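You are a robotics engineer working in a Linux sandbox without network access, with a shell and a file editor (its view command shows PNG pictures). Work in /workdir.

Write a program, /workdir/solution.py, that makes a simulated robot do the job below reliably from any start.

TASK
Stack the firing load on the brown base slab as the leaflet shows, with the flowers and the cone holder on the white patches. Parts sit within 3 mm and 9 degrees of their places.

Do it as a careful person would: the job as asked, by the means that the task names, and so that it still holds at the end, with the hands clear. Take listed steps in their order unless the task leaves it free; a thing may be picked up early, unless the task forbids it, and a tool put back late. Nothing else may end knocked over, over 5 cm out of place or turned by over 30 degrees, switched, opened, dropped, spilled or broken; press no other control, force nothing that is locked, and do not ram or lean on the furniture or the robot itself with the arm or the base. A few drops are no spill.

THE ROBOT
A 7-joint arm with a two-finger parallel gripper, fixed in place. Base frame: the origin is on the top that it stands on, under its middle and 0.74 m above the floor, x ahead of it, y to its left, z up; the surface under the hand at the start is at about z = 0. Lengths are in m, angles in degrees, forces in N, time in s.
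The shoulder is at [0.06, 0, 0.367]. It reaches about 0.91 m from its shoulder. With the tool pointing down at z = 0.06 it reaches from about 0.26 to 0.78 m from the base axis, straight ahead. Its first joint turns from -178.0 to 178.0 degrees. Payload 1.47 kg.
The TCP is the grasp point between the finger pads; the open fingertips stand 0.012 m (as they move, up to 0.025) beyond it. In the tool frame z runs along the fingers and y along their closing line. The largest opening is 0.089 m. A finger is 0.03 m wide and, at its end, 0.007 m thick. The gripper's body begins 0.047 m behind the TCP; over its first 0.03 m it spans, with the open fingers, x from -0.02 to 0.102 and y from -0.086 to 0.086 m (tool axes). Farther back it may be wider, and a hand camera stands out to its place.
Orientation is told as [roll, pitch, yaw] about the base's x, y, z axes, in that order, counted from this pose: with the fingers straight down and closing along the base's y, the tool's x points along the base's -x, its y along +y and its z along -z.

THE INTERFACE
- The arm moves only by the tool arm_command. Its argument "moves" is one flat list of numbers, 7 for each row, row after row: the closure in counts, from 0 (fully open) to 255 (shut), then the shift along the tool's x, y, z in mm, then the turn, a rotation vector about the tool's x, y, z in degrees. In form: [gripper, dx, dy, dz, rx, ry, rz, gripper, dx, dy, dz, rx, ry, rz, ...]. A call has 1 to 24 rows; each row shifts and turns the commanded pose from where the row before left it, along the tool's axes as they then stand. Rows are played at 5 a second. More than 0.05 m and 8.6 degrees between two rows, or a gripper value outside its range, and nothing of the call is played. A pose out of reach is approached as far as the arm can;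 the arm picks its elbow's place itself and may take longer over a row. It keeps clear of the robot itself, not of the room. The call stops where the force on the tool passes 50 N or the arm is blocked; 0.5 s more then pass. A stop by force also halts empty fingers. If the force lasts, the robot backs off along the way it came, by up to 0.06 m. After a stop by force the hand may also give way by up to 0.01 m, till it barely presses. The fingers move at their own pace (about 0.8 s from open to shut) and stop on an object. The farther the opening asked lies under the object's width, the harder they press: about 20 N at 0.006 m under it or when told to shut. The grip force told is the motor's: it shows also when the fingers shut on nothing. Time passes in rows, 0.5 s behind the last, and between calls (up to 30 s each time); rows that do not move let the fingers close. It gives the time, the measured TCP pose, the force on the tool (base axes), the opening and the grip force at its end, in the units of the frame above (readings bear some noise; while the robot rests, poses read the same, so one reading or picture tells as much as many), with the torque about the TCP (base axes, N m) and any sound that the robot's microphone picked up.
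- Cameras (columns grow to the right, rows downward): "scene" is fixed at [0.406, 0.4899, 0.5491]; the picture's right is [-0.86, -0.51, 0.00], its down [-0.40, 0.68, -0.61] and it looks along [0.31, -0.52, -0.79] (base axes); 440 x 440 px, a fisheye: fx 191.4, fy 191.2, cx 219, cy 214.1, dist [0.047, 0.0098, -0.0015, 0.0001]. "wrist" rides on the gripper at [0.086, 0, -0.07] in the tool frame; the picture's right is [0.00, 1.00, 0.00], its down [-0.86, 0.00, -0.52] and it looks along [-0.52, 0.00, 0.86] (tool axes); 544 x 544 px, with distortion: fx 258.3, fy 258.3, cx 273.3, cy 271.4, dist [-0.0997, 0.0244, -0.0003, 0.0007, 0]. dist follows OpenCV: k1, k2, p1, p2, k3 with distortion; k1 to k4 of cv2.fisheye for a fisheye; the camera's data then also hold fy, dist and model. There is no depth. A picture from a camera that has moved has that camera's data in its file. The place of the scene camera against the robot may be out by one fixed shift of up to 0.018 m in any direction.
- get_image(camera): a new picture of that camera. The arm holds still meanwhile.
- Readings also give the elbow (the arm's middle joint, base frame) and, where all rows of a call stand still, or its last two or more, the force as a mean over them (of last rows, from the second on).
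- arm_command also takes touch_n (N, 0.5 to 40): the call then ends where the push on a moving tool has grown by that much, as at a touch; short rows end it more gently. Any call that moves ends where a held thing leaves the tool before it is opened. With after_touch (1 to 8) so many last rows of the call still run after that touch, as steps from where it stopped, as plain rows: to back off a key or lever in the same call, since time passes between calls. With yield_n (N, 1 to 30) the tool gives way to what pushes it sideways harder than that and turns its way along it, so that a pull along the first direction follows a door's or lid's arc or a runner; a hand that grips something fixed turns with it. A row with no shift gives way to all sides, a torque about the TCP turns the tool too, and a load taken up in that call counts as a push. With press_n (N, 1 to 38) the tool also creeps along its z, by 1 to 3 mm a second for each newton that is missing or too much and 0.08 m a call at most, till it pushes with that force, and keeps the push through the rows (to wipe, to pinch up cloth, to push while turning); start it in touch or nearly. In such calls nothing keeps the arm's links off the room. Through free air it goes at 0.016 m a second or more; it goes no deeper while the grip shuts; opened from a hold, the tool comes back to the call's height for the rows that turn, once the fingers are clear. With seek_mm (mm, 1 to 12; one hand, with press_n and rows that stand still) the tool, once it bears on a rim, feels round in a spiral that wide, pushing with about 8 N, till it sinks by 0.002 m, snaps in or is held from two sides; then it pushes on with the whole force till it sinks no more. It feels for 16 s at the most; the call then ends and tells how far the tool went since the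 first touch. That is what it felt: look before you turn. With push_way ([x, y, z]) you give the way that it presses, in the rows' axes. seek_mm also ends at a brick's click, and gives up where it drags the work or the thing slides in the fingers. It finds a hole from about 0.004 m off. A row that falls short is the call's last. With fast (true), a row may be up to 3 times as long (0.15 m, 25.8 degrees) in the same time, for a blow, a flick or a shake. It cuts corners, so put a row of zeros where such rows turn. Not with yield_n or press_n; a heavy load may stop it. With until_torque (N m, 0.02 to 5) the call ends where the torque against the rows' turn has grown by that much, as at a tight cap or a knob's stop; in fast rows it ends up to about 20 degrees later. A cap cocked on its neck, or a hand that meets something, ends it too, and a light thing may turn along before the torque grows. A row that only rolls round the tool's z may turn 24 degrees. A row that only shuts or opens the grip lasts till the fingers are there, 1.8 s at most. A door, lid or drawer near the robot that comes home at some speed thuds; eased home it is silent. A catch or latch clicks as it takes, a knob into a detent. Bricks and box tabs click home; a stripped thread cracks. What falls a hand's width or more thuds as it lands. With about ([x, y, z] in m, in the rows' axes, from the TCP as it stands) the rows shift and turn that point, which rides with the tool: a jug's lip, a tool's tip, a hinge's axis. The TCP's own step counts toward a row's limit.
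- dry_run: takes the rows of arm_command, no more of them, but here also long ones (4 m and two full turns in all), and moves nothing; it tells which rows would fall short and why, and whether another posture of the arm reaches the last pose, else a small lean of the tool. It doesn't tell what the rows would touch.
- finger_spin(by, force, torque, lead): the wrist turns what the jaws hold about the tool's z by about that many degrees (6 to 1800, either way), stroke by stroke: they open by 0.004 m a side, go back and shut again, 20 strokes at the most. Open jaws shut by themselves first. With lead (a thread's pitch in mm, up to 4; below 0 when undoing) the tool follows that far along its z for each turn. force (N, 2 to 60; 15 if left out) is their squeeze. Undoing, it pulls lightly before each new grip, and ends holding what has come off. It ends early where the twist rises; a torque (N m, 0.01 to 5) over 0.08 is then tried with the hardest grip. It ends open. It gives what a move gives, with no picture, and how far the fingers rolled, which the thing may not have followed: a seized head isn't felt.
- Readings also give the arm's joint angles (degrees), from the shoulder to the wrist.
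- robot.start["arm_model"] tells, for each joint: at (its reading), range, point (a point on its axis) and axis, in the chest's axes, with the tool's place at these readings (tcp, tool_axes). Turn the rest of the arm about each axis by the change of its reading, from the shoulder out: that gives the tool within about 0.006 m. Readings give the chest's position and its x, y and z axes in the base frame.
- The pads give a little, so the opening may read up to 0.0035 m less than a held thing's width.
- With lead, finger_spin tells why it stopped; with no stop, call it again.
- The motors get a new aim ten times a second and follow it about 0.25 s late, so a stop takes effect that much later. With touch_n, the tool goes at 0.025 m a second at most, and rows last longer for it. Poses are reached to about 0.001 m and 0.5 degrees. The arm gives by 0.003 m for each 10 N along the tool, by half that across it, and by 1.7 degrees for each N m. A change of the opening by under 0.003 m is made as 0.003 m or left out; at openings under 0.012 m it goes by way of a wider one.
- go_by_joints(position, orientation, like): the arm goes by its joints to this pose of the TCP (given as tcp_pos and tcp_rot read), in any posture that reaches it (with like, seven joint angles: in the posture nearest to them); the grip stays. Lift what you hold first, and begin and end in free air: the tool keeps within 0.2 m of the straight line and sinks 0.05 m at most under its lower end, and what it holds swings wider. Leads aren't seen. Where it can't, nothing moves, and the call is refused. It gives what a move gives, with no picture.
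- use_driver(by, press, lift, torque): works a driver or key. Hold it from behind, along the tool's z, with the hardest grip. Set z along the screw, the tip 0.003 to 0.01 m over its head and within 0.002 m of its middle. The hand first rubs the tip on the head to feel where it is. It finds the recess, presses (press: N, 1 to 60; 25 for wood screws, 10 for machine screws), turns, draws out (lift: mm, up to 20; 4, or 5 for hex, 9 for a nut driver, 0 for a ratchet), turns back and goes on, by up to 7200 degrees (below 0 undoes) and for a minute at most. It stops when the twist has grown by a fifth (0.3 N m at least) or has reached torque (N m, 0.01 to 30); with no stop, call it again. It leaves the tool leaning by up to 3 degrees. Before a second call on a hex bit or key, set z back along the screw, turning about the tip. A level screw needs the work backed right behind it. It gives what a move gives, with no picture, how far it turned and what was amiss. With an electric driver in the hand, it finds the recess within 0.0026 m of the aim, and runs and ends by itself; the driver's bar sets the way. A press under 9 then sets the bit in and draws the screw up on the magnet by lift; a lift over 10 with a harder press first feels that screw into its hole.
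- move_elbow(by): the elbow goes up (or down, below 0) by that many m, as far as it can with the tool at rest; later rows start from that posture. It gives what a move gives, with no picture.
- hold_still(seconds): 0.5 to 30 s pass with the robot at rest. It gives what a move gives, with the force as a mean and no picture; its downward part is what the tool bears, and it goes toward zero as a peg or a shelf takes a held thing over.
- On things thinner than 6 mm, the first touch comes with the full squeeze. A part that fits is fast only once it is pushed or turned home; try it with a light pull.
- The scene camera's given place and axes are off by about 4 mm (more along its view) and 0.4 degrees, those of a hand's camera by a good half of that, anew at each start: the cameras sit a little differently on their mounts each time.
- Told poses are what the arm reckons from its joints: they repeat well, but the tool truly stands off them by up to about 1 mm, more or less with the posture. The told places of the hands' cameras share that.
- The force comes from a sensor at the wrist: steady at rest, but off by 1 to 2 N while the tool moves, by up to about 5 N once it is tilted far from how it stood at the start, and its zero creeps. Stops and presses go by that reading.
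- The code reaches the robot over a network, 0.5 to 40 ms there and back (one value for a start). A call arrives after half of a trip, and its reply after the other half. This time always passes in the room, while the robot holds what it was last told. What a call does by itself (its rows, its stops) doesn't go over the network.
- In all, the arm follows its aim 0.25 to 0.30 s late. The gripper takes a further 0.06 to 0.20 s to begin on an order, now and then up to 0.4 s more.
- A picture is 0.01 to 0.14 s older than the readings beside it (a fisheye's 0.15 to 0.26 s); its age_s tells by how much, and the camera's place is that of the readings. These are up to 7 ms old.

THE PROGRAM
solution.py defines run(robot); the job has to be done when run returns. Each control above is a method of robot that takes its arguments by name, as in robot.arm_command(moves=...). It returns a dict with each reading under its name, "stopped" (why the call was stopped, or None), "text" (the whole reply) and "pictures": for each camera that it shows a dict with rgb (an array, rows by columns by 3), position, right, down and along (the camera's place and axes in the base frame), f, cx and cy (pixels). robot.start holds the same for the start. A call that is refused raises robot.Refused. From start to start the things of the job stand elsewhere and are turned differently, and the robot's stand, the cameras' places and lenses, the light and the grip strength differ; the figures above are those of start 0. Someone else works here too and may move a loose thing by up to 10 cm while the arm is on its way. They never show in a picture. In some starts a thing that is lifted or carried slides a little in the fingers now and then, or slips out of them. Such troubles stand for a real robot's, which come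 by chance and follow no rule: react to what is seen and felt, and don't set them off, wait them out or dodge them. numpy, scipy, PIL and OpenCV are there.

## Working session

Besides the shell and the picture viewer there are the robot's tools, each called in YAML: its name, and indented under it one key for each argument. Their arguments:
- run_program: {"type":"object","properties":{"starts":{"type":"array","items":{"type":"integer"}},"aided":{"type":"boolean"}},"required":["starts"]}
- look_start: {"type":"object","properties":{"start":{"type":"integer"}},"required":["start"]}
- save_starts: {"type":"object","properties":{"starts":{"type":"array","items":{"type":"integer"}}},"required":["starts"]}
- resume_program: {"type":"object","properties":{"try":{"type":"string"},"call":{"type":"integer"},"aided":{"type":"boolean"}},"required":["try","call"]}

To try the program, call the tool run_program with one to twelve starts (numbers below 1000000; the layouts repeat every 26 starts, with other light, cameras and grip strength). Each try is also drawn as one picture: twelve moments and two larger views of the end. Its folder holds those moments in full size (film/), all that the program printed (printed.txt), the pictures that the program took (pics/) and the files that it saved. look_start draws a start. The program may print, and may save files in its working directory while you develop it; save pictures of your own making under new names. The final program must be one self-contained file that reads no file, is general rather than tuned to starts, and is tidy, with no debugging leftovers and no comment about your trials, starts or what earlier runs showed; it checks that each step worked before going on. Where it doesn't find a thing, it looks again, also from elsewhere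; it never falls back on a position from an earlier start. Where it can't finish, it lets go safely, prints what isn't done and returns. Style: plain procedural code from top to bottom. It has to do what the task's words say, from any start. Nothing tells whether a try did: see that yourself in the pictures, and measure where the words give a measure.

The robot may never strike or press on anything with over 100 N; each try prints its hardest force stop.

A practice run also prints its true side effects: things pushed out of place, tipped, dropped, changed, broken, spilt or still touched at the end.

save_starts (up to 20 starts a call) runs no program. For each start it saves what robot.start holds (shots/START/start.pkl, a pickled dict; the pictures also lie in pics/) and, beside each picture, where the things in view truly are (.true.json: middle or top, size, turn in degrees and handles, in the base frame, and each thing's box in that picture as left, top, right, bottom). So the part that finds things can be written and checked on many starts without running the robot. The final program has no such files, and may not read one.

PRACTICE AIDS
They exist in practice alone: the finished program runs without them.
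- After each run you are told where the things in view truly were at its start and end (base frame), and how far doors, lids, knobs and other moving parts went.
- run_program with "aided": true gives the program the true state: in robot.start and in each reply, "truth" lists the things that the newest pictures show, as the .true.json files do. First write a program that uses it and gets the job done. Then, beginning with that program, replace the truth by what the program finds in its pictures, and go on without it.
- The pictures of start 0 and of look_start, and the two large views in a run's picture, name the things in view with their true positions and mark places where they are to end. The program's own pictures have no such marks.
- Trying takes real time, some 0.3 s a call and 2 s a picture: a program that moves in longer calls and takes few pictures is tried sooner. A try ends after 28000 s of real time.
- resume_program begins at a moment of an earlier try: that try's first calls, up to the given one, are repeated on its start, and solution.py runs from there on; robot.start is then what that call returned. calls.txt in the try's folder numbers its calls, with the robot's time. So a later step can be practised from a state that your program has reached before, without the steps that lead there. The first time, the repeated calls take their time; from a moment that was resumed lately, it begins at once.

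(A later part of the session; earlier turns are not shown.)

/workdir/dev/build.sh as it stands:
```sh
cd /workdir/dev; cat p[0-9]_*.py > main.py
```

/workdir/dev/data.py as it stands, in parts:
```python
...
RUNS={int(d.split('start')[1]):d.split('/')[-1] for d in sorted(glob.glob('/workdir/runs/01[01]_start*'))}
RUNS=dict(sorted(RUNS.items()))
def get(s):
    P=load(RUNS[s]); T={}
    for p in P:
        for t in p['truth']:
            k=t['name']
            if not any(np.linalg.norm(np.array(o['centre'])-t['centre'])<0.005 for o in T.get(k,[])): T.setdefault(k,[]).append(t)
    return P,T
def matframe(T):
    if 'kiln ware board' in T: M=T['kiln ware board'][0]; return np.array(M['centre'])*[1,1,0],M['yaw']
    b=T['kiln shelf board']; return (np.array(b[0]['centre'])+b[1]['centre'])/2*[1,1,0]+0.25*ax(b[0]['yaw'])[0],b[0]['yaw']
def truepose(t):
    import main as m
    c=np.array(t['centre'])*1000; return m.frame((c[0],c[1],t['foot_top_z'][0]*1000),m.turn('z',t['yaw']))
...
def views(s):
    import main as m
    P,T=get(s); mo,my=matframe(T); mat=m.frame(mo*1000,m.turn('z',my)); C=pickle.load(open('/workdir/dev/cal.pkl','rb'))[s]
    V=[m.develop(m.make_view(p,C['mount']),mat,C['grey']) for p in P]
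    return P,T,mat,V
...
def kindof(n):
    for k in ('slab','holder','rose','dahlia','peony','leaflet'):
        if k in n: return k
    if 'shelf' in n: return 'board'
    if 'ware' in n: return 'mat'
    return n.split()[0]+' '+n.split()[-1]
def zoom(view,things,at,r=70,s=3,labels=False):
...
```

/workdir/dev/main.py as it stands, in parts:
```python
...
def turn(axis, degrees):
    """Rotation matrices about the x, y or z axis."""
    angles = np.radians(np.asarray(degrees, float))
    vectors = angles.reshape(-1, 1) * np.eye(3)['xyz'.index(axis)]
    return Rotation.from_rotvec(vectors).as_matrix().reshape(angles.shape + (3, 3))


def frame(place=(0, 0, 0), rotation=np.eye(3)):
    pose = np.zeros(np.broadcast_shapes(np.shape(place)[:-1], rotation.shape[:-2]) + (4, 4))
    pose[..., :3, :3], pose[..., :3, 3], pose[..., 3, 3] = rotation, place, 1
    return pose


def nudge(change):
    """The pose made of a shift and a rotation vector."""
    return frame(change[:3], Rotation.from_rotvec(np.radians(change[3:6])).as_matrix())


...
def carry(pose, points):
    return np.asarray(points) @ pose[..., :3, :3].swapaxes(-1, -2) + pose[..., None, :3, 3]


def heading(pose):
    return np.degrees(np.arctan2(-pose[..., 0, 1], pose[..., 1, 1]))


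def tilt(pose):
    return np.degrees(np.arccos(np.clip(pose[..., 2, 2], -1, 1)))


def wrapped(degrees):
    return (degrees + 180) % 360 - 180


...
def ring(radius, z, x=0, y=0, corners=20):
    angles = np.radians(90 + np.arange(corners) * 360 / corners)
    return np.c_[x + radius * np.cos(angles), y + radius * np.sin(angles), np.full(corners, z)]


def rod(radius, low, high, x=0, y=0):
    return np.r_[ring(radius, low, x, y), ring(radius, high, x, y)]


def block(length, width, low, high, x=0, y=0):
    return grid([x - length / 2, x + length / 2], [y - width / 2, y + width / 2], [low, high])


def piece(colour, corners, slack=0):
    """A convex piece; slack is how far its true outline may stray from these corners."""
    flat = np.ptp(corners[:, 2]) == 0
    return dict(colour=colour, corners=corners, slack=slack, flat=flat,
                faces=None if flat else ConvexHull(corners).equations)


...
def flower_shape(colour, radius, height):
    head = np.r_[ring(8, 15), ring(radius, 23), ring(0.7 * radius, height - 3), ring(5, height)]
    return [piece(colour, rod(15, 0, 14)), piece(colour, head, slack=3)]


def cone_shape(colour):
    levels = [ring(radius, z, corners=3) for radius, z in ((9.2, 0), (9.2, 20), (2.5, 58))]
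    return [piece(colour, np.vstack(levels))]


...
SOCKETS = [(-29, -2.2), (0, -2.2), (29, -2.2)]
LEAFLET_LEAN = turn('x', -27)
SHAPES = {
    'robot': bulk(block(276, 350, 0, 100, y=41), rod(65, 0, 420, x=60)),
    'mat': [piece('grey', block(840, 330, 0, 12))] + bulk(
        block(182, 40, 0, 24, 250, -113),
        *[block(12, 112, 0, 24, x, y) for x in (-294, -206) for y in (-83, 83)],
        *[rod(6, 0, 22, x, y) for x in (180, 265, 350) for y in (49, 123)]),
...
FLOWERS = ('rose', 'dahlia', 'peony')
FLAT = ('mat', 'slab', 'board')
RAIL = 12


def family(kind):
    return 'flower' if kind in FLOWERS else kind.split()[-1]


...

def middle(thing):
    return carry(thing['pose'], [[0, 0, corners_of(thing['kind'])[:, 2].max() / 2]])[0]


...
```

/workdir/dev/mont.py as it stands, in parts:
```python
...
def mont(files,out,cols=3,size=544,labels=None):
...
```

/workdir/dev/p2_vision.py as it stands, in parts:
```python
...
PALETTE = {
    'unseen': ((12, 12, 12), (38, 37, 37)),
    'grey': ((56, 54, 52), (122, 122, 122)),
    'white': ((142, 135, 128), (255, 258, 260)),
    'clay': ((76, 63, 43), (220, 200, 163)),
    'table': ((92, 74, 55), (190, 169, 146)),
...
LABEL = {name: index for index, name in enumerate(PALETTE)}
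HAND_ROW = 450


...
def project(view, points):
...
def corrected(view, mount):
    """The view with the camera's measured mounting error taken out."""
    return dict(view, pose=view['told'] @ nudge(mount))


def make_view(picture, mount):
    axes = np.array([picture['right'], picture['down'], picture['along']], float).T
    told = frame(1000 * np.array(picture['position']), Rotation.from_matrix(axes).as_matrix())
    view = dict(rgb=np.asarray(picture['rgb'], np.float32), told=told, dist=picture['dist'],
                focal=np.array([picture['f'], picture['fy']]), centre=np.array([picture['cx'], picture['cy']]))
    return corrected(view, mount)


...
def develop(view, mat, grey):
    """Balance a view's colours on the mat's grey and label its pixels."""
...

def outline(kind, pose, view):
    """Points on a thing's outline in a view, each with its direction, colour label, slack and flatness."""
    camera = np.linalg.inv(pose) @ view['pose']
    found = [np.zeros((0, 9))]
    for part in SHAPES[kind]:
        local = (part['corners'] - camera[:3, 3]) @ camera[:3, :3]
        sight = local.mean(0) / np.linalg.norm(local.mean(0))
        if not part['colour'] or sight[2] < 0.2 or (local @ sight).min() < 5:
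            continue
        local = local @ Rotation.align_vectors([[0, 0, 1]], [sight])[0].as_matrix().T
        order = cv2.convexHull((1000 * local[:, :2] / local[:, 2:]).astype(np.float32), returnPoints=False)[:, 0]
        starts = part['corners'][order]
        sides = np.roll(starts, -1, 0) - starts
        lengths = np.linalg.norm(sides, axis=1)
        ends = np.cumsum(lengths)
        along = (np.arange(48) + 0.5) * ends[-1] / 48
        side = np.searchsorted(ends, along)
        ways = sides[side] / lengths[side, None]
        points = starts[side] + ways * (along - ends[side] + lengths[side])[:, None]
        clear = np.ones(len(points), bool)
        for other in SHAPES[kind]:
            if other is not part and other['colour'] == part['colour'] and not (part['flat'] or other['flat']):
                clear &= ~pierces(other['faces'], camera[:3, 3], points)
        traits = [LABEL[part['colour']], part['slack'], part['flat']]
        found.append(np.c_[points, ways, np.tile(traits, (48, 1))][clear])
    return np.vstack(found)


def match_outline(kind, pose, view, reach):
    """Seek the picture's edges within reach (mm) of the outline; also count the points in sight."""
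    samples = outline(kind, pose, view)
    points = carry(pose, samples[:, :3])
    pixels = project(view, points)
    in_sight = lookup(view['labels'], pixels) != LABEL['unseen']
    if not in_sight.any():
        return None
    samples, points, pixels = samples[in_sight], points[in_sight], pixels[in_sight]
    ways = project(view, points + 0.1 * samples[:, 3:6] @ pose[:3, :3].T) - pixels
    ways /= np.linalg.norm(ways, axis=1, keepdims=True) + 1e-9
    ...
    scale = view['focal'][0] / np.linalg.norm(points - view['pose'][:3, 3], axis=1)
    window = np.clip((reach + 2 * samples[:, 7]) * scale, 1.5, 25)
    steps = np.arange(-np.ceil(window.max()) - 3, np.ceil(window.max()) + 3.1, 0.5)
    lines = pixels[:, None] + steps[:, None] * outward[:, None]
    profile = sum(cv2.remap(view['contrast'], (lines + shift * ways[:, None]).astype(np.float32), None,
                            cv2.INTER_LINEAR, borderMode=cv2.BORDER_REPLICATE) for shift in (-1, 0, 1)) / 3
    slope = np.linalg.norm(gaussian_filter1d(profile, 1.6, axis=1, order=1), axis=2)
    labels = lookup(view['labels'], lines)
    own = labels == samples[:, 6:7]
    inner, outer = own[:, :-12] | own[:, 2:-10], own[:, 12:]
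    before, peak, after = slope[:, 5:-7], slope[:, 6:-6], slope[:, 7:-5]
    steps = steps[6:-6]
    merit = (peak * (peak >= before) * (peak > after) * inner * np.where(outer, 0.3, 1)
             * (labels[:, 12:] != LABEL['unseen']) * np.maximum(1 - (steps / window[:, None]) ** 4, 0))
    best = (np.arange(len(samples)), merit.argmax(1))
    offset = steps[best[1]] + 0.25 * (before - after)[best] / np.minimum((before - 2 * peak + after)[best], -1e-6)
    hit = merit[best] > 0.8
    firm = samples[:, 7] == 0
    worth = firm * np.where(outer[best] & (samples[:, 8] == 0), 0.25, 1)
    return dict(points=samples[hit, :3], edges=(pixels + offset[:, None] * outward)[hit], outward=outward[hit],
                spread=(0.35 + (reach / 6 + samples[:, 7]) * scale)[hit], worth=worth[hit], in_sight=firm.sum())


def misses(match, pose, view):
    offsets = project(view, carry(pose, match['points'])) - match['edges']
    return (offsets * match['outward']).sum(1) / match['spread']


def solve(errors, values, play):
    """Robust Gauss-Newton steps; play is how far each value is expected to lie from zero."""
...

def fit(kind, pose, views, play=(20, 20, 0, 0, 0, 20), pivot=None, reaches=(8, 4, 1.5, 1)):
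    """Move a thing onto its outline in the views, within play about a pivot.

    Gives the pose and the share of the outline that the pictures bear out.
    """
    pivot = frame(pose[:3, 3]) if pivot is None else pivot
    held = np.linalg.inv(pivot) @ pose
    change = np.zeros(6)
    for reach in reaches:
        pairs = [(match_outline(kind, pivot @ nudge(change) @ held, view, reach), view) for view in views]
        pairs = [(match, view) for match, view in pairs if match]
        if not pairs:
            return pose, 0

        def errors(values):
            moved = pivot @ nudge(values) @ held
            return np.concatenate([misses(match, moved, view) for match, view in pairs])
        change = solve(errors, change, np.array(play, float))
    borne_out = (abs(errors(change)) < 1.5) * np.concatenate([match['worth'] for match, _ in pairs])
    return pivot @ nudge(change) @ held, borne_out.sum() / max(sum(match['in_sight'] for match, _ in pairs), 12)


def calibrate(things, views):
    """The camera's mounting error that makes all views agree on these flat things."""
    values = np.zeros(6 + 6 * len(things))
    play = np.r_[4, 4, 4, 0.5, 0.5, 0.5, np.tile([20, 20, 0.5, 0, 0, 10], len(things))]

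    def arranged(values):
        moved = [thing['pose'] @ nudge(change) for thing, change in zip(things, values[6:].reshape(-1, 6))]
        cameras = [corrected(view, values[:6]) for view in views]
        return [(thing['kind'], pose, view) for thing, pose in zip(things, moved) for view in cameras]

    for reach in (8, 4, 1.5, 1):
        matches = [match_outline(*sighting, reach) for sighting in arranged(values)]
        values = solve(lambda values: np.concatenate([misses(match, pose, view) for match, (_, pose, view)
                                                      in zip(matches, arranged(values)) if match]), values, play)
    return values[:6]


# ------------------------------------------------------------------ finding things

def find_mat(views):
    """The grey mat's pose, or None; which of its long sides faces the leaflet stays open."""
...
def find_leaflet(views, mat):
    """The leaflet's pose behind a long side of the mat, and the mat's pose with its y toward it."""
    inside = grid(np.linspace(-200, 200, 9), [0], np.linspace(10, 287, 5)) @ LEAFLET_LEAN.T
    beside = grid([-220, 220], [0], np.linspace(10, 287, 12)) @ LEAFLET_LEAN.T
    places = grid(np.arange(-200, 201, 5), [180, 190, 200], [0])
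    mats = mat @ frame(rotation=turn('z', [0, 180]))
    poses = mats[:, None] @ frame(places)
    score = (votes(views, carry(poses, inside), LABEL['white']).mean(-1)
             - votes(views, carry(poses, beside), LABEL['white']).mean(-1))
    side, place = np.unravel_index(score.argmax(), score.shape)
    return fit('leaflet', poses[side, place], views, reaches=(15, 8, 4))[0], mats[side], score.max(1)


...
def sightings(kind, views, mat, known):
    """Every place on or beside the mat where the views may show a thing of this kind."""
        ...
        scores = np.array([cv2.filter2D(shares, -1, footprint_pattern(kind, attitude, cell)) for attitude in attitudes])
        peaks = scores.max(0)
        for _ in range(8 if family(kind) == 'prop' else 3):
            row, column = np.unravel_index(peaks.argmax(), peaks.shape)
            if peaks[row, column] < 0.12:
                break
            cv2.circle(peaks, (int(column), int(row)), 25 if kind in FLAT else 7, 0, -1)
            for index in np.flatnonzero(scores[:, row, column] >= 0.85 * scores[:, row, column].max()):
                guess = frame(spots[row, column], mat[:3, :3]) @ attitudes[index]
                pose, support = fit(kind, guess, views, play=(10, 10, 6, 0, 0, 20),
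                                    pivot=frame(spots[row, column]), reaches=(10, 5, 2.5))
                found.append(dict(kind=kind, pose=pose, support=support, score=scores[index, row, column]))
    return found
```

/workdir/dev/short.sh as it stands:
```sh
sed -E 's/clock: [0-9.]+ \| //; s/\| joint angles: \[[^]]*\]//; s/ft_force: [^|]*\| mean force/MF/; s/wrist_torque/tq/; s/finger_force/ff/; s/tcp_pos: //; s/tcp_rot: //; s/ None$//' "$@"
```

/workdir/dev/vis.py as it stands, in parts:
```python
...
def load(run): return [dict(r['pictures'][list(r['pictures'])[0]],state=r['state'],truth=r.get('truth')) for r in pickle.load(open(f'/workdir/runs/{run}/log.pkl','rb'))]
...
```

View /tmp/o.png

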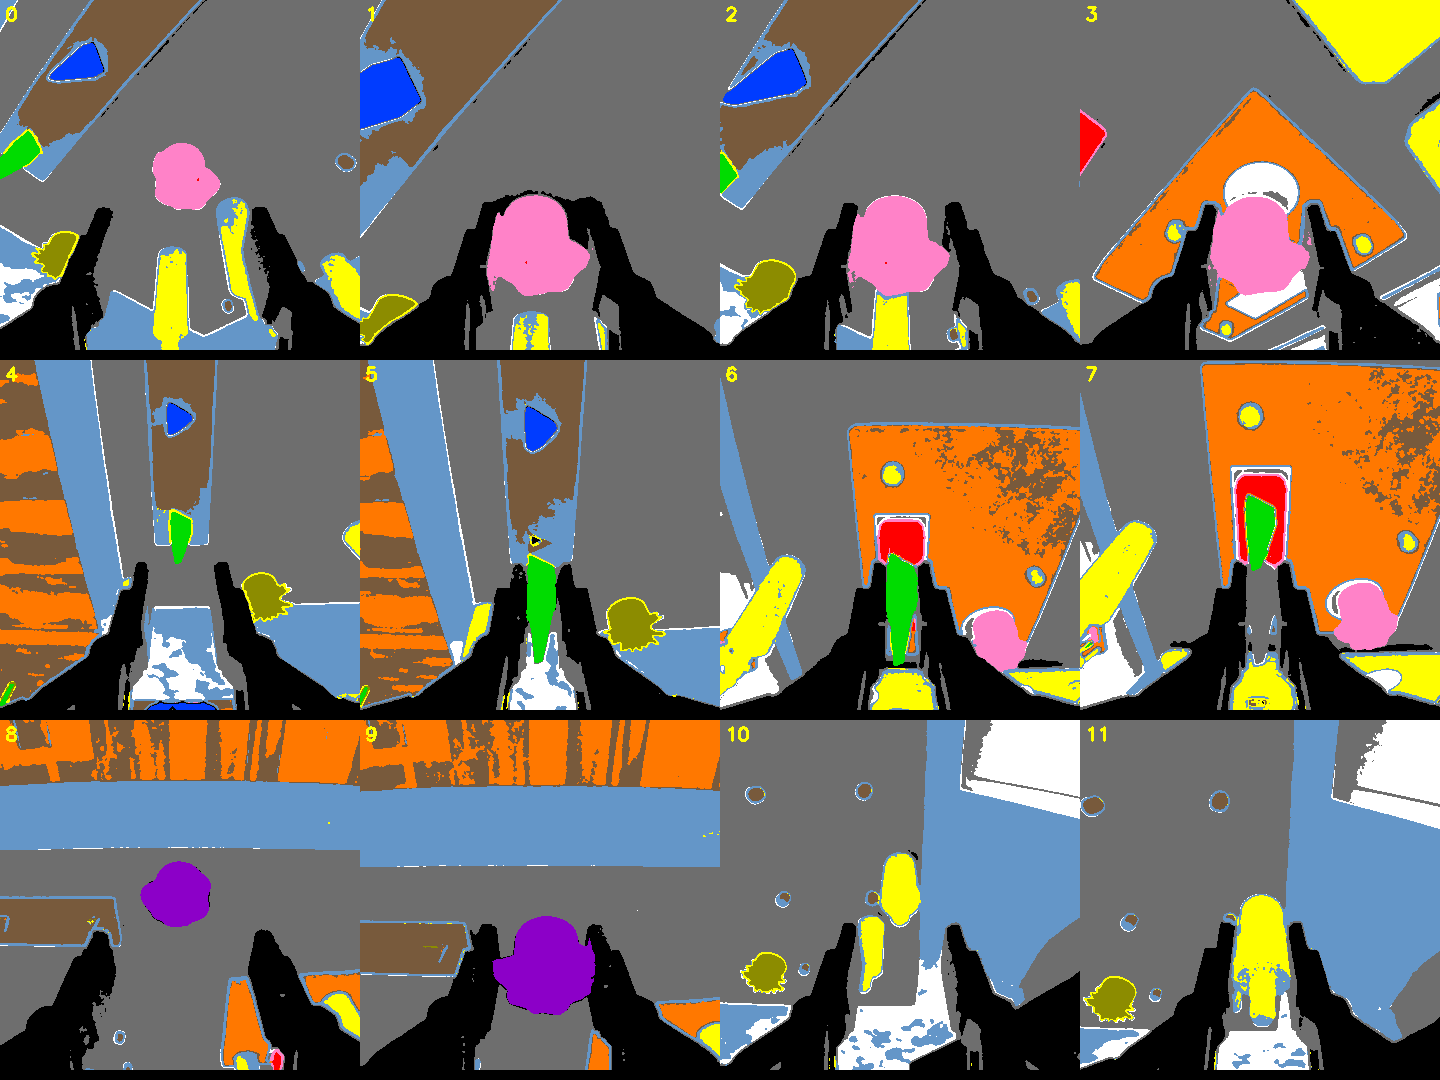

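```bash
cd /workdir; python - <<'E'
p='dev/p2_vision.py'; s=open(p).read()
s=s.replace("HAND_ROW = 450\n","""IN_SHADE = np.array([LABEL[{'white': 'grey', 'clay': 'table', 'brown': 'wood'}.get(name, name)] for name in PALETTE])
HAND_ROW = 450
""")
s=s.replace("""    own = labels == samples[:, 6:7]
    inner, outer = own[:, :-12] | own[:, 2:-10], own[:, 12:]
""","""    own = np.maximum(labels == samples[:, 6:7], 0.5 * (labels == IN_SHADE[samples[:, 6:7].astype(int)]))
    inner, outer = np.maximum(own[:, :-12], own[:, 2:-10]), own[:, 12:]
    distinct = np.where(outer < inner, 1, 0.3)
""")
s=s.replace("inner * np.where(outer, 0.3, 1)\n","inner * distinct\n")
s=s.replace("worth = firm * np.where(outer[best] & (samples[:, 8] == 0), 0.25, 1)","worth = firm * inner[best] * np.maximum(distinct[best], samples[:, 8])")
open(p,'w').write(s)
E
sh dev/build.sh; cat > /tmp/a.py <<'E'
import sys;sys.path.insert(0,'/workdir/dev')
from data import *
import main as m
A=load('008_start0');B=load('009_start0');C=load('006_start0')
mount=np.array([-.4,-.85,-2.8,.13,.24,.12]); grey=np.array([99,96,86.]); mat=m.frame((555.3,18,0),m.turn('z',135))
def V(p): return m.develop(m.make_view(p,mount),mat,grey)
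def shapefit(mk,x0,items,play=(3,3,0,0,0,5)):
    # items: (kind,pose,views)
    x=np.array(x0,float); n=len(x); poses=[i[1] for i in items]
    for reach in (3,1.5,1,1):
        for it in range(2):
            for k in set(i[0] for i in items): m.SHAPES[k]=mk(k,x)
            M=[[(m.match_outline(k,T,v,reach),v) for v in vs] for (k,_,vs),T in zip(items,poses)]
            def err(p):
                for k in set(i[0] for i in items): m.SHAPES[k]=mk(k,x+p[:n])
                out=[]
                for (k,_,vs),T,MM,c in zip(items,poses,M,p[n:].reshape(-1,6)):
                    T=T@m.nudge(c)
                    for a,v in MM:
                        if not a: continue
                        o=m.outline(k,T,v); px=m.project(v,m.carry(T,o[:,:3])); w=m.project(v,m.carry(T,o[:,:3]+0.1*o[:,3:6]))-px; w/=np.linalg.norm(w,axis=1,keepdims=True); nn=w[:,::-1]*(1,-1)
                        e=a['edges'][a['worth']>0.4]; ow=a['outward'][a['worth']>0.4]
                        j=(np.linalg.norm(e[:,None]-px,axis=2)+20*(1-ow@nn.T)).argmin(1)
                        out.append(((px[j]-e)*nn[j]).sum(1))
                return np.concatenate(out)
            pl=np.r_[np.full(n,3.),np.tile(play,len(items))]; fr=np.flatnonzero(pl)
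            p=np.zeros(len(pl)); e=err(p); J=np.array([(err(0.2*np.eye(len(pl))[i])-err(-0.2*np.eye(len(pl))[i]))/0.4 for i in fr]).T
            W=J.T/(1+(e/0.5)**2); p[fr]=-np.linalg.solve(W@J+np.diag(pl[fr]**-2.),W@e)
            x=x+p[:n]; poses=[T@m.nudge(c) for T,c in zip(poses,p[n:].reshape(-1,6))]
    print('shape',x,'mad',np.median(abs(e)),len(e),[ (T[:3,3]-i[1][:3,3],round(float(m.wrapped(m.heading(T)-m.heading(i[1]))),1)) for T,i in zip(poses,items)])
    for k in set(i[0] for i in items): m.SHAPES[k]=mk(k,x)
    return x,poses
if __name__=='__main__':
    vs=[V(C[i]) for i in (17,18,19,20,21,22,23)]
    def mk(k,x): return [m.piece(k.split()[0],np.vstack([m.ring(x[0],x[1],corners=3),m.ring(x[0],x[2],corners=3),m.ring(x[3],x[4],x[5],x[6],corners=3)]))]
    items=[(k,mat@m.frame((u,-114.5,12)),vs) for k,u in (('green cone',320),('blue cone',250),('white cone',180))]
    x,P=shapefit(mk,[9.3,10,20,2.5,58,0,0],items)
    ims=[zoom(v,[('blue cone',P[1])],P[1][:3,3]+[0,0,30],50,3) for v in vs]
    for k,c,idx,ex in (('rose',(389,227),(17,18,19,20,21,22,23),[A[0]]),('dahlia',(308,326),(17,18,19,20,21,22,23),[A[0],A[1],A[12],A[13]]),('peony',(577,199),(14,15,17,18,19,20,21,22,23),[B[12],A[18]])):
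        head=m.SHAPES[k][1]
        vs=[V(C[i]) for i in idx]+[V(p) for p in ex]
        x,P=shapefit(lambda k,x:[m.piece(head['colour'],m.rod(x[0],0,x[1])),head],[16,13],[(k,m.frame((*c,12)),vs)],(3,3,0,0,0,0))
        ims+=[zoom(v,[(k,P[0])],P[0][:3,3]+[0,0,15],50,3) for v in (vs[1],vs[2],vs[-1])]
    mont(ims,'/tmp/o.png',4,300)
E
python /tmp/a.py
```

```text
shape [ 9.33  7.96 25.64  2.48 57.85  0.01  0.04] mad 0.15439189648962448 944 [(array([-0.33,  0.56,  0.  ]), 1.3), (array([-0.32,  0.45,  0.  ]), 0.5), (array([-0.31,  0.22,  0.  ]), 0.1)]
shape [16.1  13.12] mad 0.19188051426908742 156 [(array([-0.97, -0.54,  0.  ]), 0.0)]
shape [16.05 12.6 ] mad 0.2270363383433594 221 [(array([-1.75,  0.74,  0.  ]), 0.0)]
shape [15.91 14.06] mad 0.23544406498422604 149 [(array([-0.08,  0.53,  0.  ]), 0.0)]
```

```bash
cd /workdir; grep -v -e TRUTH -e '^snap' -e '^still' runs/008_start0/printed.txt | sh dev/short.sh | grep -n -i -e touch -e '^grip' | cut -c1-330 | head -14; grep -i -e touch runs/009_start0/printed.txt | sh dev/short.sh | cut -c1-330 | head -5; python - <<'E'
import sys;sys.path.insert(0,'/workdir/dev')
from data import *
for s in RUNS:
    P,T=get(s); mo,my=matframe(T); print(s,[round((t['yaw']-my)%360) for k in T if 'firing' in k for t in T[k]],end='; ')
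E
```

```text
7:grip 77.0 [0.3888, 0.2268, 0.0991] | [0.1, 0.1, -179.9] | MF: [-0.29, -0.16, -0.01] | tq: [0.04, -0.03, 0.0] | width: 0.0621 | ff: 0.0 
11:grip 192.0 [0.3892, 0.2268, 0.0395] | [0.0, 0.1, 179.9] | MF: [-0.52, -0.29, 0.02] | tq: [0.02, -0.09, -0.01] | width: 0.0408 | ff: 20.1 
19:grip 77.0 [0.6217, -0.0317, 0.0576] | [0.0, -0.1, -180.0] | MF: [-0.32, -0.33, -0.34] | tq: [0.04, -0.04, 0.0] | width: 0.0621 | ff: 0.0 
26:grip 129.0 [0.6325, 0.0956, 0.0993] | [-0.1, 0.0, 134.8] | MF: [-0.26, -0.18, 0.0] | tq: [0.01, -0.04, 0.0] | width: 0.044 | ff: 0.2 
30:grip 203.0 [0.6331, 0.0965, 0.0397] | [0.4, -0.1, 135.3] | MF: [-0.5, -0.42, -0.38] | tq: [0.04, -0.09, 0.0] | width: 0.026 | ff: 20.1 
38:grip 129.0 [0.5334, -0.0464, 0.0575] | [-0.2, -0.2, -42.5] | MF: [-0.14, -0.22, -0.31] | tq: [0.02, -0.01, 0.0] | width: 0.0444 | ff: 0.1 
45:grip 175.0 [0.4081, 0.3235, 0.113] | [-0.1, 0.1, 134.7] | MF: [-0.12, -0.15, 0.08] | tq: [0.01, 0.01, 0.0] | width: 0.0281 | ff: 0.1 
49:grip 238.0 [0.4076, 0.3237, 0.053] | [0.0, 0.1, 134.7] | MF: [-0.49, -0.05, -0.17] | tq: [0.0, -0.08, 0.0] | width: 0.0136 | ff: 13.2 
57:grip 175.0 [0.5126, -0.0271, 0.0748] | [-0.1, -0.1, -42.6] | MF: [-0.22, 0.09, -0.31] | tq: [-0.02, -0.04, 0.0] | width: 0.0281 | ff: 0.1 
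64:grip 175.0 [0.5072, 0.2242, 0.1127] | [0.0, -0.1, 135.2] | MF: [-0.19, -0.15, -0.23] | tq: [0.01, -0.06, 0.0] | width: 0.0281 | ff: 0.1 
68:grip 238.0 [0.5073, 0.2248, 0.0531] | [0.0, 0.1, 134.6] | MF: [-0.34, -0.07, -0.31] | tq: [0.02, -0.05, 0.0] | width: 0.0139 | ff: 13.5 
76:grip 175.0 [0.5345, -0.0467, 0.0749] | [0.0, 0.2, -42.6] | MF: [-0.25, 0.09, -0.08] | tq: [-0.01, -0.03, 0.0] | width: 0.0281 | ff: 0.1 
83:grip 175.0 [0.4581, 0.2745, 0.1129] | [-0.2, -0.3, 134.8] | MF: [-0.34, -0.13, 0.03] | tq: [0.0, -0.05, 0.0] | width: 0.0281 | ff: 0.2 
87:grip 238.0 [0.4581, 0.2734, 0.053] | [0.0, -0.1, 135.0] | MF: [-0.07, 0.18, -0.34] | tq: [-0.02, 0.0, 0.0] | width: 0.0136 | ff: 14.4 
0 [0, 0, 0, 0]; 1 [0, 0, 0, 0]; 2 [0, 0, 2, 0]; 3 [0, 0, 0, 358]; 4 [0, 0, 0, 0]; 5 [0, 0, 0, 0]; 6 [0, 0, 0, 357]; 8 [0, 0, 0, 359]; 9 [0, 0, 0]; 11 [0, 0, 0, 357]; 14 [0, 0, 0, 1]; 17 [0, 0, 0, 1]; 20 [0, 0, 0, 1]; 22 [0, 0, 0, 358]; 25 [0, 0, 0, 359]; 
```

```bash
cd /workdir; sh dev/short.sh runs/008_start0/printed.txt | sed -n '14,20p;52,58p' | cut -c1-400; sh dev/short.sh runs/009_start0/printed.txt | grep -n -B1 -A3 -i 'left\|slid\|push' | cut -c1-420 | head -12; tail -3 runs/009_start0/calls.txt | cut -c1-200; python - <<'E'
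import sys;sys.path.insert(0,'/workdir/dev')
from data import *
P,T=get(3); print(list(T)); print([T[k] for k in T if 'firing' in k][-1])
E
```

```text
grip 192.0 [0.3892, 0.2268, 0.0395] | [0.0, 0.1, 179.9] | MF: [-0.52, -0.29, 0.02] | tq: [0.02, -0.09, -0.01] | width: 0.0408 | ff: 20.1 
still [0.3891, 0.2268, 0.0395] | [0.0, 0.1, 179.9] | MF: [-0.46, -0.1, 0.16] | tq: [-0.01, -0.09, 0.0] | width: 0.0408 | ff: 20.0 
snap 1
  TRUTH [('unfired rose', [0.39, 0.231, 0.03], 134.0, 0)]
go [0.389  0.227  0.0691] [0.3885, 0.2264, 0.0696] | [0.1, 0.1, 179.9] | ft_force: [-0.8, -0.1, -0.7] | tq: [0.01, -0.11, -0.01] | width: 0.0408 | ff: 19.9 
still [0.3893, 0.2269, 0.0692] | [0.1, 0.1, 179.9] | MF: [-0.61, -0.23, -0.83] | tq: [0.05, -0.08, -0.01] | width: 0.0408 | ff: 19.4 
snap 2
still [0.6331, 0.0965, 0.0397] | [0.4, -0.1, 135.3] | MF: [-0.52, -0.37, -0.29] | tq: [0.08, -0.12, 0.0] | width: 0.026 | ff: 19.4 
snap 7
  TRUTH [('cone holder', [0.633, 0.096, 0.02], 135.0, 0)]
go [0.633  0.0963 0.0693] [0.6318, 0.0965, 0.0692] | [0.0, 0.0, 134.8] | ft_force: [-0.1, -0.2, -1.2] | tq: [0.03, -0.02, -0.01] | width: 0.026 | ff: 19.2 
still [0.6323, 0.0965, 0.0694] | [-0.1, 0.0, 134.8] | MF: [-0.17, -0.17, -1.07] | tq: [0.02, -0.03, 0.0] | width: 0.026 | ff: 19.2 
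snap 8
  TRUTH [('cone holder', [0.632, 0.096, 0.049], 135.0, 0)]
467 529.6 s arm_command
468 530.7 s hold_still
469 530.7 s get_image
['kiln base slab', 'tall kiln prop', 'kiln shelf board', 'short kiln prop', 'unfired rose', 'unfired dahlia', 'unfired peony', 'cone holder', 'green firing cone', 'white firing cone', 'blue firing cone', 'kiln ware board', 'firing load leaflet']
[{'name': 'firing load leaflet', 'centre': [0.425, -0.258, 0.133], 'size': [0.42, 0.193, 0.265], 'yaw': 133.0, 'tilt': 0, 'foot_top_z': [0.0, 0.265]}]
```

```bash
cd /workdir; ls dev; grep -n -i 'touch\|stopp\|push' runs/008_start0/printed.txt runs/009_start0/printed.txt | sh dev/short.sh | cut -c1-420 | head -8; sed -n '/^def match_outline/,/^def misses/p' dev/p2_vision.py | tail -22
```

```text
__pycache__
build.sh
cal.pkl
data.py
kin.py
lib.py
main.py
mont.py
p1_geometry.py
p2_vision.py
short.sh
vis.py
runs/008_start0/printed.txt:29:go [ 0.6219 -0.0322  0.0531] [0.6217, -0.0316, 0.0576] | [0.0, -0.1, -180.0] | ft_force: [-0.4, -0.5, -0.1] | tq: [0.11, -0.06, 0.0] | width: 0.0408 | ff: 20.1  | stopped in row 9: the force on the tool changed by as much as was asked; the commanded pose now lies on the row's line, as far along as the tool got stopped in row 9: the force on the tool changed by as much as was asked; the 
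runs/008_start0/printed.txt:66:go [ 0.5337 -0.0466  0.0533] [0.5348, -0.0469, 0.0578] | [-0.2, -0.2, -42.5] | ft_force: [-0.4, -0.6, 0.3] | tq: [0.14, 0.01, 0.01] | width: 0.026 | ff: 19.3  | stopped in row 9: the force on the tool changed by as much as was asked; the commanded pose now lies on the row's line, as far along as the tool got stopped in row 9: the force on the tool changed by as much as was asked; the co
runs/008_start0/printed.txt:103:go [ 0.5124 -0.0269  0.0689] [0.5127, -0.0271, 0.0748] | [-0.1, -0.1, -42.6] | ft_force: [-0.1, 0.0, -0.1] | tq: [0.0, -0.05, 0.01] | width: 0.0136 | ff: 12.7  | stopped in row 9: the force on the tool changed by as much as was asked; the commanded pose now lies on the row's line, as far along as the tool got stopped in row 9: the force on the tool changed by as much as was asked; the 
runs/008_start0/printed.txt:140:go [ 0.5347 -0.0466  0.0689] [0.5352, -0.0472, 0.0751] | [0.0, 0.2, -42.6] | ft_force: [0.0, 0.3, 0.4] | tq: [-0.04, -0.03, 0.0] | width: 0.0136 | ff: 14.3  | stopped in row 9: the force on the tool changed by as much as was asked; the commanded pose now lies on the row's line, as far along as the tool got stopped in row 9: the force on the tool changed by as much as was asked; the com
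runs/008_start0/printed.txt:177:go [ 0.5529 -0.0663  0.0689] [0.5534, -0.0669, 0.0751] | [-0.1, 0.2, -42.9] | ft_force: [-0.1, 0.1, 0.1] | tq: [-0.02, -0.03, 0.0] | width: 0.0136 | ff: 14.0  | stopped in row 9: the force on the tool changed by as much as was asked; the commanded pose now lies on the row's line, as far along as the tool got stopped in row 9: the force on the tool changed by as much as was asked; the c
runs/008_start0/printed.txt:214:go [0.5964 0.0213 0.0938] [0.5963, 0.0212, 0.0982] | [0.0, 0.4, -135.0] | ft_force: [-0.9, 0.1, 0.3] | tq: [-0.01, -0.03, -0.01] | width: 0.0248 | ff: 19.7  | stopped in row 9: the force on the tool changed by as much as was asked; the commanded pose now lies on the row's line, as far along as the tool got stopped in row 9: the force on the tool changed by as much as was asked; the com
runs/008_start0/printed.txt:251:go [ 0.5838 -0.0995  0.0938] [0.5842, -0.0991, 0.0975] | [0.0, -0.1, -135.1] | ft_force: [-0.8, -0.3, 0.6] | tq: [0.06, -0.08, 0.01] | width: 0.0248 | ff: 19.6  | stopped in row 9: the force on the tool changed by as much as was asked; the commanded pose now lies on the row's line, as far along as the tool got stopped in row 9: the force on the tool changed by as much as was asked; the
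runs/008_start0/printed.txt:288:go [ 0.479  -0.0018  0.0938] [0.4781, -0.0018, 0.0977] | [-0.1, 0.1, -135.0] | ft_force: [-0.8, 0.2, 0.3] | tq: [-0.02, -0.04, 0.0] | width: 0.0248 | ff: 19.2  | stopped in row 9: the force on the tool changed by as much as was asked; the commanded pose now lies on the row's line, as far along as the tool got stopped in row 9: the force on the tool changed by as much as was asked; the 
    lines = pixels[:, None] + steps[:, None] * outward[:, None]
    profile = sum(cv2.remap(view['contrast'], (lines + shift * ways[:, None]).astype(np.float32), None,
                            cv2.INTER_LINEAR, borderMode=cv2.BORDER_REPLICATE) for shift in (-1, 0, 1)) / 3
    slope = np.linalg.norm(gaussian_filter1d(profile, 1.6, axis=1, order=1), axis=2)
    labels = lookup(view['labels'], lines)
    own = np.maximum(labels == samples[:, 6:7], 0.5 * (labels == IN_SHADE[samples[:, 6:7].astype(int)]))
    inner, outer = np.maximum(own[:, :-12], own[:, 2:-10]), own[:, 12:]
    distinct = np.where(outer < inner, 1, 0.3)
    before, peak, after = slope[:, 5:-7], slope[:, 6:-6], slope[:, 7:-5]
    steps = steps[6:-6]
    merit = (peak * (peak >= before) * (peak > after) * inner * distinct
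             * (labels[:, 12:] != LABEL['unseen']) * np.maximum(1 - (steps / window[:, None]) ** 4, 0))
    best = (np.arange(len(samples)), merit.argmax(1))
    offset = steps[best[1]] + 0.25 * (before - after)[best] / np.minimum((before - 2 * peak + after)[best], -1e-6)
    hit = merit[best] > 0.8
    firm = samples[:, 7] == 0
    worth = firm * inner[best] * np.maximum(distinct[best], samples[:, 8])
    return dict(points=samples[hit, :3], edges=(pixels + offset[:, None] * outward)[hit], outward=outward[hit],
                spread=(0.35 + (reach / 6 + samples[:, 7]) * scale)[hit], worth=worth[hit], in_sight=firm.sum())


def misses(match, pose, view):
```

```bash
cd /workdir; python - <<'E'
p='dev/p1_geometry.py'; s=open(p).read()
s=s.replace("rod(15, 0, 14)","rod(16, 0, 13.3)")
s=s.replace("((9.2, 0), (9.2, 20), (2.5, 58))","((9.3, 0), (9.3, 25.5), (2.5, 58))")
s=s.replace("block(182, 40, 0, 24, 250, -113)","block(182, 40, 0, 20, 250, -113)")
s=s.replace("RAIL = 12\n","""LOAD = ['board'] * 2 + ['tall prop', 'short prop'] * 3 + ['holder', 'green cone', 'white cone', 'blue cone', *FLOWERS]
RAIL = 12
RACK_DEPTH, SOCKET_DEPTH = 8, 11
""")
s=s.replace('''def middle(thing):''','''def showing(thing):
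    """The pieces of a thing that are not sunk in a socket."""
    if not thing.get('sunk'):
        return SHAPES[thing['kind']]
    return [dict(part, corners=np.maximum(part['corners'], (-np.inf, -np.inf, thing['sunk'])))
            for part in SHAPES[thing['kind']]]


def middle(thing):''')
open(p,'w').write(s)
p='dev/p2_vision.py'; s=open(p).read()
s=s.replace("def outline(kind, pose, view):","def outline(shape, pose, view):").replace("    for part in SHAPES[kind]:\n        local","    for part in shape:\n        local").replace("for other in SHAPES[kind]:","for other in shape:")
s=s.replace("def match_outline(kind, pose, view, reach):","def match_outline(shape, pose, view, reach):").replace("samples = outline(kind, pose, view)","samples = outline(shape, pose, view)")
s=s.replace('''def fit(kind, pose, views, play=(20, 20, 0, 0, 0, 20), pivot=None, reaches=(8, 4, 1.5, 1)):
    """Move a thing onto its outline in the views, within play about a pivot.

    Gives the pose and the share of the outline that the pictures bear out.
    """
    pivot = frame(pose[:3, 3]) if pivot is None else pivot
    held = np.linalg.inv(pivot) @ pose
''','''def fit(thing, views, play=(20, 20, 0, 0, 0, 20), pivot=None, reaches=(8, 4, 1.5, 1)):
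    """The thing moved onto its outline in the views, within play about a pivot.

    Its support is the share of the outline that the pictures bear out.
    """
    pivot = frame(middle(thing)) if pivot is None else pivot
    shape, held = showing(thing), np.linalg.inv(pivot) @ thing['pose']
''')
s=s.replace("match_outline(kind, pivot @","match_outline(shape, pivot @").replace("            return pose, 0\n","            return dict(thing, support=0)\n")
s=s.replace("""    return pivot @ nudge(change) @ held, borne_out.sum() / max(sum(match['in_sight'] for match, _ in pairs), 12)
""","""    support = borne_out.sum() / max(sum(match['in_sight'] for match, _ in pairs), 12)
    return dict(thing, pose=pivot @ nudge(change) @ held, support=support)
""")
i=s.index("def calibrate"); j=s.index("# ------------------------------------------------------------------ finding")
s=s[:i]+'''def calibrate(slab, views):
    """The camera's mounting error that makes all views agree on the slab."""
    def sights(values):
        return [(slab['pose'] @ nudge(values[6:]), corrected(view, values[:6])) for view in views]

    def errors(values):
        return np.concatenate([misses(match, *sight) for match, sight in zip(matches, sights(values)) if match])

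    values = np.zeros(12)
    for reach in (10, 5, 2, 1):
        matches = [match_outline(SHAPES['slab'], *sight, reach) for sight in sights(values)]
        values = solve(errors, values, np.array([4, 4, 4, 0.5, 0.5, 0.5, 20, 20, 0.3, 0.2, 0.2, 10]))
    return values[:6]


'''+s[j:]
s=s.replace("""    return fit('leaflet', poses[side, place], views, reaches=(15, 8, 4))[0], mats[side], score.max(1)
""","""    if score.max() < 0.2:
        return None
    leaflet = fit(dict(kind='leaflet', pose=poses[side, place]), views, reaches=(15, 8, 4))
    return [dict(kind='mat', pose=mats[side]), leaflet]
""").replace('''"""The leaflet's pose behind a long side of the mat, and the mat's pose with its y toward it."""''','''"""The mat with its y toward the leaflet behind one of its long sides, and that leaflet; or None."""''')
s=s.replace("""                guess = frame(spots[row, column], mat[:3, :3]) @ attitudes[index]
                pose, support = fit(kind, guess, views, play=(10, 10, 6, 0, 0, 20),
                                    pivot=frame(spots[row, column]), reaches=(10, 5, 2.5))
                found.append(dict(kind=kind, pose=pose, support=support, score=scores[index, row, column]))
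    return found
""","""                guess = dict(kind=kind, pose=frame(spots[row, column], mat[:3, :3]) @ attitudes[index])
                guess['score'] = scores[index, row, column]
                found.append(fit(guess, views, play=(10, 10, 0, 0, 0, 20), reaches=(10, 5, 2.5)))
    if family(kind) == 'cone':
        for socket in mat @ frame(RACK):
            found.append(fit(dict(kind=kind, pose=socket, sunk=RACK_DEPTH, score=1), views, play=(10, 10, 0, 0, 0, 2), reaches=(10, 5, 2.5)))
    return found
""")
open(p,'w').write(s)
p='dev/p1_geometry.py'; s=open(p).read()
s=s.replace("LEAFLET_LEAN =","RACK = [(180, -114.5, 12), (250, -114.5, 12), (320, -114.5, 12)]\nLEAFLET_LEAN =")
open(p,'w').write(s)
p='dev/data.py'; s=open(p).read()
s=s.replace("m.outline(k,","m.outline(m.showing(k if isinstance(k,dict) else dict(kind=k)),").replace("m.match_outline(k,","m.match_outline(m.showing(k if isinstance(k,dict) else dict(kind=k)),")
open(p,'w').write(s)
E
sh dev/build.sh; cat > dev/t_sight.py <<'E'
import sys,time;sys.path.insert(0,'/workdir/dev')
from data import *
import main as m
for s in map(int,sys.argv[1:]):
    P,T,mat,V=views(s); TT={kindof(k):v for k,v in T.items()}
    grey=pickle.load(open('/workdir/dev/cal.pkl','rb'))[s]['grey']
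    f=m.find_mat(V[:3]); known=m.find_leaflet(V[:3],f)+[dict(kind='robot',pose=np.eye(4))]; f=known[0]['pose']
    known[0]=m.fit(known[0],V[:9],reaches=(15,8,4,2)); print('=====',s,f[:2,3]-mat[:2,3],known[0]['pose'][:2,3]-mat[:2,3],known[0]['support'].round(2)); mat=known[0]['pose']
    for k in list(m.SHAPES)[3:]:
        t0=time.time(); F=m.sightings(k,V[3:9],mat,known); F.sort(key=lambda f:-f['support']); out=[]; shown=[]
        for f in F:
            c=m.middle(f); ly=m.tilt(f['pose'])>30
            if any(np.linalg.norm(c-o)<10 and ly==l for o,l in shown): continue
            shown.append((c,ly))
            d=[np.linalg.norm((c-np.array(t['centre'])*1000)[:2]) for t in TT[k]]; t=TT[k][np.argmin(d)]
            ok=min(d)<8 and ly==(t.get('tilt',0)>30)
            out.append(f"{'L' if ly else ''}{'S' if f.get('sunk') else ''}{f['support']*100:.0f}"+('*' if ok else '~' if min(d)<20 else ''))
        if k not in m.FLAT: print(k,' '.join(out[:6 if 'prop' in k else 3]),end=' | ')
        if k=='slab': known.append(F[0])
        if k=='board': known+=[dict(kind=k,pose=truepose(t)) for t in TT[k]]
    print()
E
python dev/t_sight.py 0 1 2 3 4 5 6 8 9 11 14 17 20 22 25
```

```text
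===== 0 [5. 2.] [0.69 0.75] 0.68
holder 93* 55 31~ | tall prop 93* 91* 86* 69 56 51 | short prop 90* 88* 88* 69 69 67 | rose 56* L43~ L27~ | dahlia 50* L32~ L27~ | peony 66* L39~ L24~ | green cone S81* L19 L14~ | white cone S85* L18 14 | blue cone S81* L18 L11 | 
===== 1 [7. 2.] [0.03 0.95] 0.67
holder 90* 30~ 29 | tall prop 77* 75* 57 53 52 L20 | short prop 78* 77* 71* 68 62 L19~ | rose 83* L39~ L26~ | dahlia 82* L32~ L22~ | peony 60* L32~ L25 | green cone S76* L12~ L11~ | white cone S57* L19 17 | blue cone S78* L16 L14 | 
===== 2 [-1.  2.] [0.46 1.25] 0.62
holder 84* 60 27~ | tall prop 93* 89* 77* 60 L57 57 | short prop 93* 87* 82 73 L69* 54 | rose 69* L41~ L26~ | dahlia 72* L31~ L27~ | peony 64* L44~ L26~ | green cone S91* L26 L20 | white cone S68* L26 L22 | blue cone S81* L18 L16 | 
===== 3 [4. 3.] [0.43 0.76] 0.71
holder 84* 58 24 | tall prop 91* 89* 72* 62 61 47 | short prop 93* 89* 87* 69 68 62 | rose 60* L47~ L28~ | dahlia 85* L29~ L20~ | peony L75* L41 L23~ | green cone S86* L21 L10~ | white cone S70* L26 S13 | blue cone S75* L16~ L12 | 
===== 4 [2. 0.] [0.46 1.92] 0.57
holder 96* 61 36 | tall prop 93* 86* 83* 71 68 L21 | short prop 89* 82* 70 67 65 L19 | rose 73* L50~ L25 | dahlia 67* L47~ L30~ | peony 88* L44~ L31~ | green cone S80* L22 L14 | white cone S58* L34 L31 | blue cone S85* L25 L16 | 
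===== 5 [ 6. -2.] [-0.53  0.85] 0.71
holder 91* 58 30 | tall prop 92* 78* 67* 66 60 L37 | short prop 86* 84* 72 71 L67* 51 | rose 85* L40~ L23~ | dahlia 92* L46~ L27~ | peony 87* L49~ L18 | green cone S87* L14~ L13 | white cone S88* L35 L33 | blue cone S87* L21~ L14 | 
===== 6 [4. 3.] [0.2  1.37] 0.74
holder 92* 60 30~ | tall prop 94* 79* 78* 72 60 57 | short prop 96* 91* 85 85* 71 62 | rose 94* L38~ L27 | dahlia 89* L35~ L29~ | peony 84* L42~ L29~ | green cone S86* L23 L12~ | white cone S91* 29 L23 | blue cone S88* L16 L15 | 
===== 8 [0. 5.] [-0.04  0.93] 0.75
holder 93* 61 56 | tall prop 87* 78* 70* 61 52 48 | short prop 83* 78* 76* 69 62 60 | rose 82* L54~ L26 | dahlia 94* L38~ L28~ | peony 80* L31~ L23~ | green cone S88* L25 L23 | white cone S88* L22 L18~ | blue cone S80* 9 L6 | 
===== 9 [-0.5  1. ] [1.24 0.45] 0.72
holder 88* 31~ 30 | tall prop 88* 86* 76* 61 52 47 | short prop 87* 77* 69* 68 68 60 | rose 60* L52~ L24~ | dahlia 66* L35~ L34~ | peony 64* L48~ L32~ | green cone S84* L23 L11 | white cone S80* L21 L17 | blue cone S75* L11~ L9~ | 
===== 11 [ 0. -5.] [0.38 0.44] 0.71
holder 90* 60 54 | tall prop 89* 88* 74* 62 61 52 | short prop 84* 80* 78 73* 60 56 | rose 79* L51~ L35~ | dahlia 81* L36~ L25~ | peony 84* L41~ L29 | green cone S82* L14~ L13 | white cone S91* L39 L38 | blue cone S84* L22~ L13 | 
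===== 14 [ 4. -1.] [0.79 1.77] 0.49
holder 87* 58 55 | tall prop 77* 71* 64* 56 50 43 | short prop 76* 68* 66* 60 55 46 | rose L50~ L26~ L21~ | dahlia 42* L39~ L31~ | peony 76* L59~ L23 | green cone S64* L17 L13~ | white cone S58* L19 L19 | blue cone S58* L16 L16~ | 
===== 17 [4. 3.] [0.55 1.31] 0.83
holder 87* 60 53 | tall prop 84* 82* 79* L61 54 53 | short prop 83* L76* 75* 67 62 57 | rose 66* L46~ L22 | dahlia 94* L31~ L28~ | peony 77* L41~ L25~ | green cone S83* L20 L13~ | white cone S89* L16 L14 | blue cone S83* L17 L13 | 
===== 20 [4. 3.] [-0.39  0.13] 0.7
holder 90* 30~ 27 | tall prop 85* 79* 77* 55 48 48 | short prop 86* 83* 77* 67 66 65 | rose 70* L42~ L27~ | dahlia 62* L39~ L26~ | peony 75* L30~ L22 | green cone S81* L22 L12~ | white cone S88* L28 L15 | blue cone S81* L14 L13 | 
===== 22 [-5.  2.] [-0.61  0.37] 0.75
holder 90* 58 29~ | tall prop 84* 83* 75* 63 L62 61 | short prop 87* 86* L73* 68 64 57 | rose 84* L43~ L25~ | dahlia 71* L32~ L19 | peony 71* L37~ L27 | green cone S89* L20 L19 | white cone S84* L23 15 | blue cone S83* L18 L14~ | 
===== 25 [2. 3.] [-0.2   0.59] 0.6
holder 89* 59 57 | tall prop 88* L83* 71* 66 57 50 | short prop 89* 85* L84 73* 71 63 | rose 53* L40~ L23~ | dahlia 78* L34~ L26~ | peony 78* L48~ L22 | green cone S85* L24 L21 | white cone S90* L25 L22 | blue cone S83* L19 L12~ | 
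```

```bash
cd /workdir; cat > /tmp/a.py <<'E'
import sys,time;sys.path.insert(0,'/workdir/dev')
from data import *
import main as m
ims=[]
for s,name in ((1,'tall kiln prop'),(4,'short kiln prop'),(14,'unfired rose')):
    P,T,mat,V=views(s)
    known=m.find_leaflet(V[:3],mat)+[dict(kind='robot',pose=np.eye(4))]
    F=m.sightings(kindof(name),V[3:9],mat,known)
    for t in T[name]:
        c=np.array(t['centre'])*1000; near=[(round(f['support'],2),round(f['score'],2),int(m.tilt(f['pose']))) for f in F if np.linalg.norm((m.middle(f)-c)[:2])<12]
        print(s,c,t['tilt'],m.carry(np.linalg.inv(mat),[c])[0],near)
        if not near or max(near)[0]<0.55:
            vs=[v for v in V[3:9] if (abs(m.project(v,c)-[272,230])<[260,220]).all()][:3]
            for v in vs: ims+=[zoom(v,[],c,45,3),zoom(v,[],c,45,3,True)]
mont(ims,'/tmp/o.png',6,230)
E
python /tmp/a.py
```

```text
1 [603. 112.  56.] 0 [285.67 158.39  56.  ] []
1 [783. -44.  56.] 0 [302.64 -79.2   56.  ] []
1 [709. 126.  56.] 0 [370.52  93.34  56.  ] []
4 [255. -74.  12.] 90 [269.68 208.33  12.  ] []
4 [494.  61.  47.] 0 [400.49 -32.99  47.  ] [(np.float64(0.82), np.float64(0.7), 0)]
4 [455.  51.  47.] 0 [391.17   6.17  47.  ] [(np.float64(0.89), np.float64(0.75), 0)]
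14 [577. -35.  30.] 0 [ 406.05 -113.93   30.  ] [(np.float64(0.25), np.float64(0.78), 0), (np.float64(0.02), np.float64(0.19), 0), (np.float64(0.18), np.float64(0.67), 70), (np.float64(0.36), np.float64(0.68), 70), (np.float64(0.27), np.float64(0.65), 70), (np.float64(0.3), np.float64(0.66), 70), (np.float64(0.5), np.float64(0.7), 70), (np.float64(0.48), np.float64(0.74), 70), (np.float64(0.39), np.float64(0.74), 70), (np.float64(0.37), np.float64(0.75), 70), (np.float64(0.4), np.float64(0.7), 70), (np.float64(0.36), np.float64(0.67), 70), (np.float64(0.3), np.float64(0.64), 70), (np.float64(0.31), np.float64(0.67), 70), (np.float64(0.17), np.float64(0.67), 70), (np.float64(0.21), np.float64(0.69), 70), (np.float64(0.29), np.float64(0.68), 70), (np.float64(0.41), np.float64(0.68), 70), (np.float64(0.27), np.float64(0.7), 70), (np.float64(0.32), np.float64(0.69), 70)]
```

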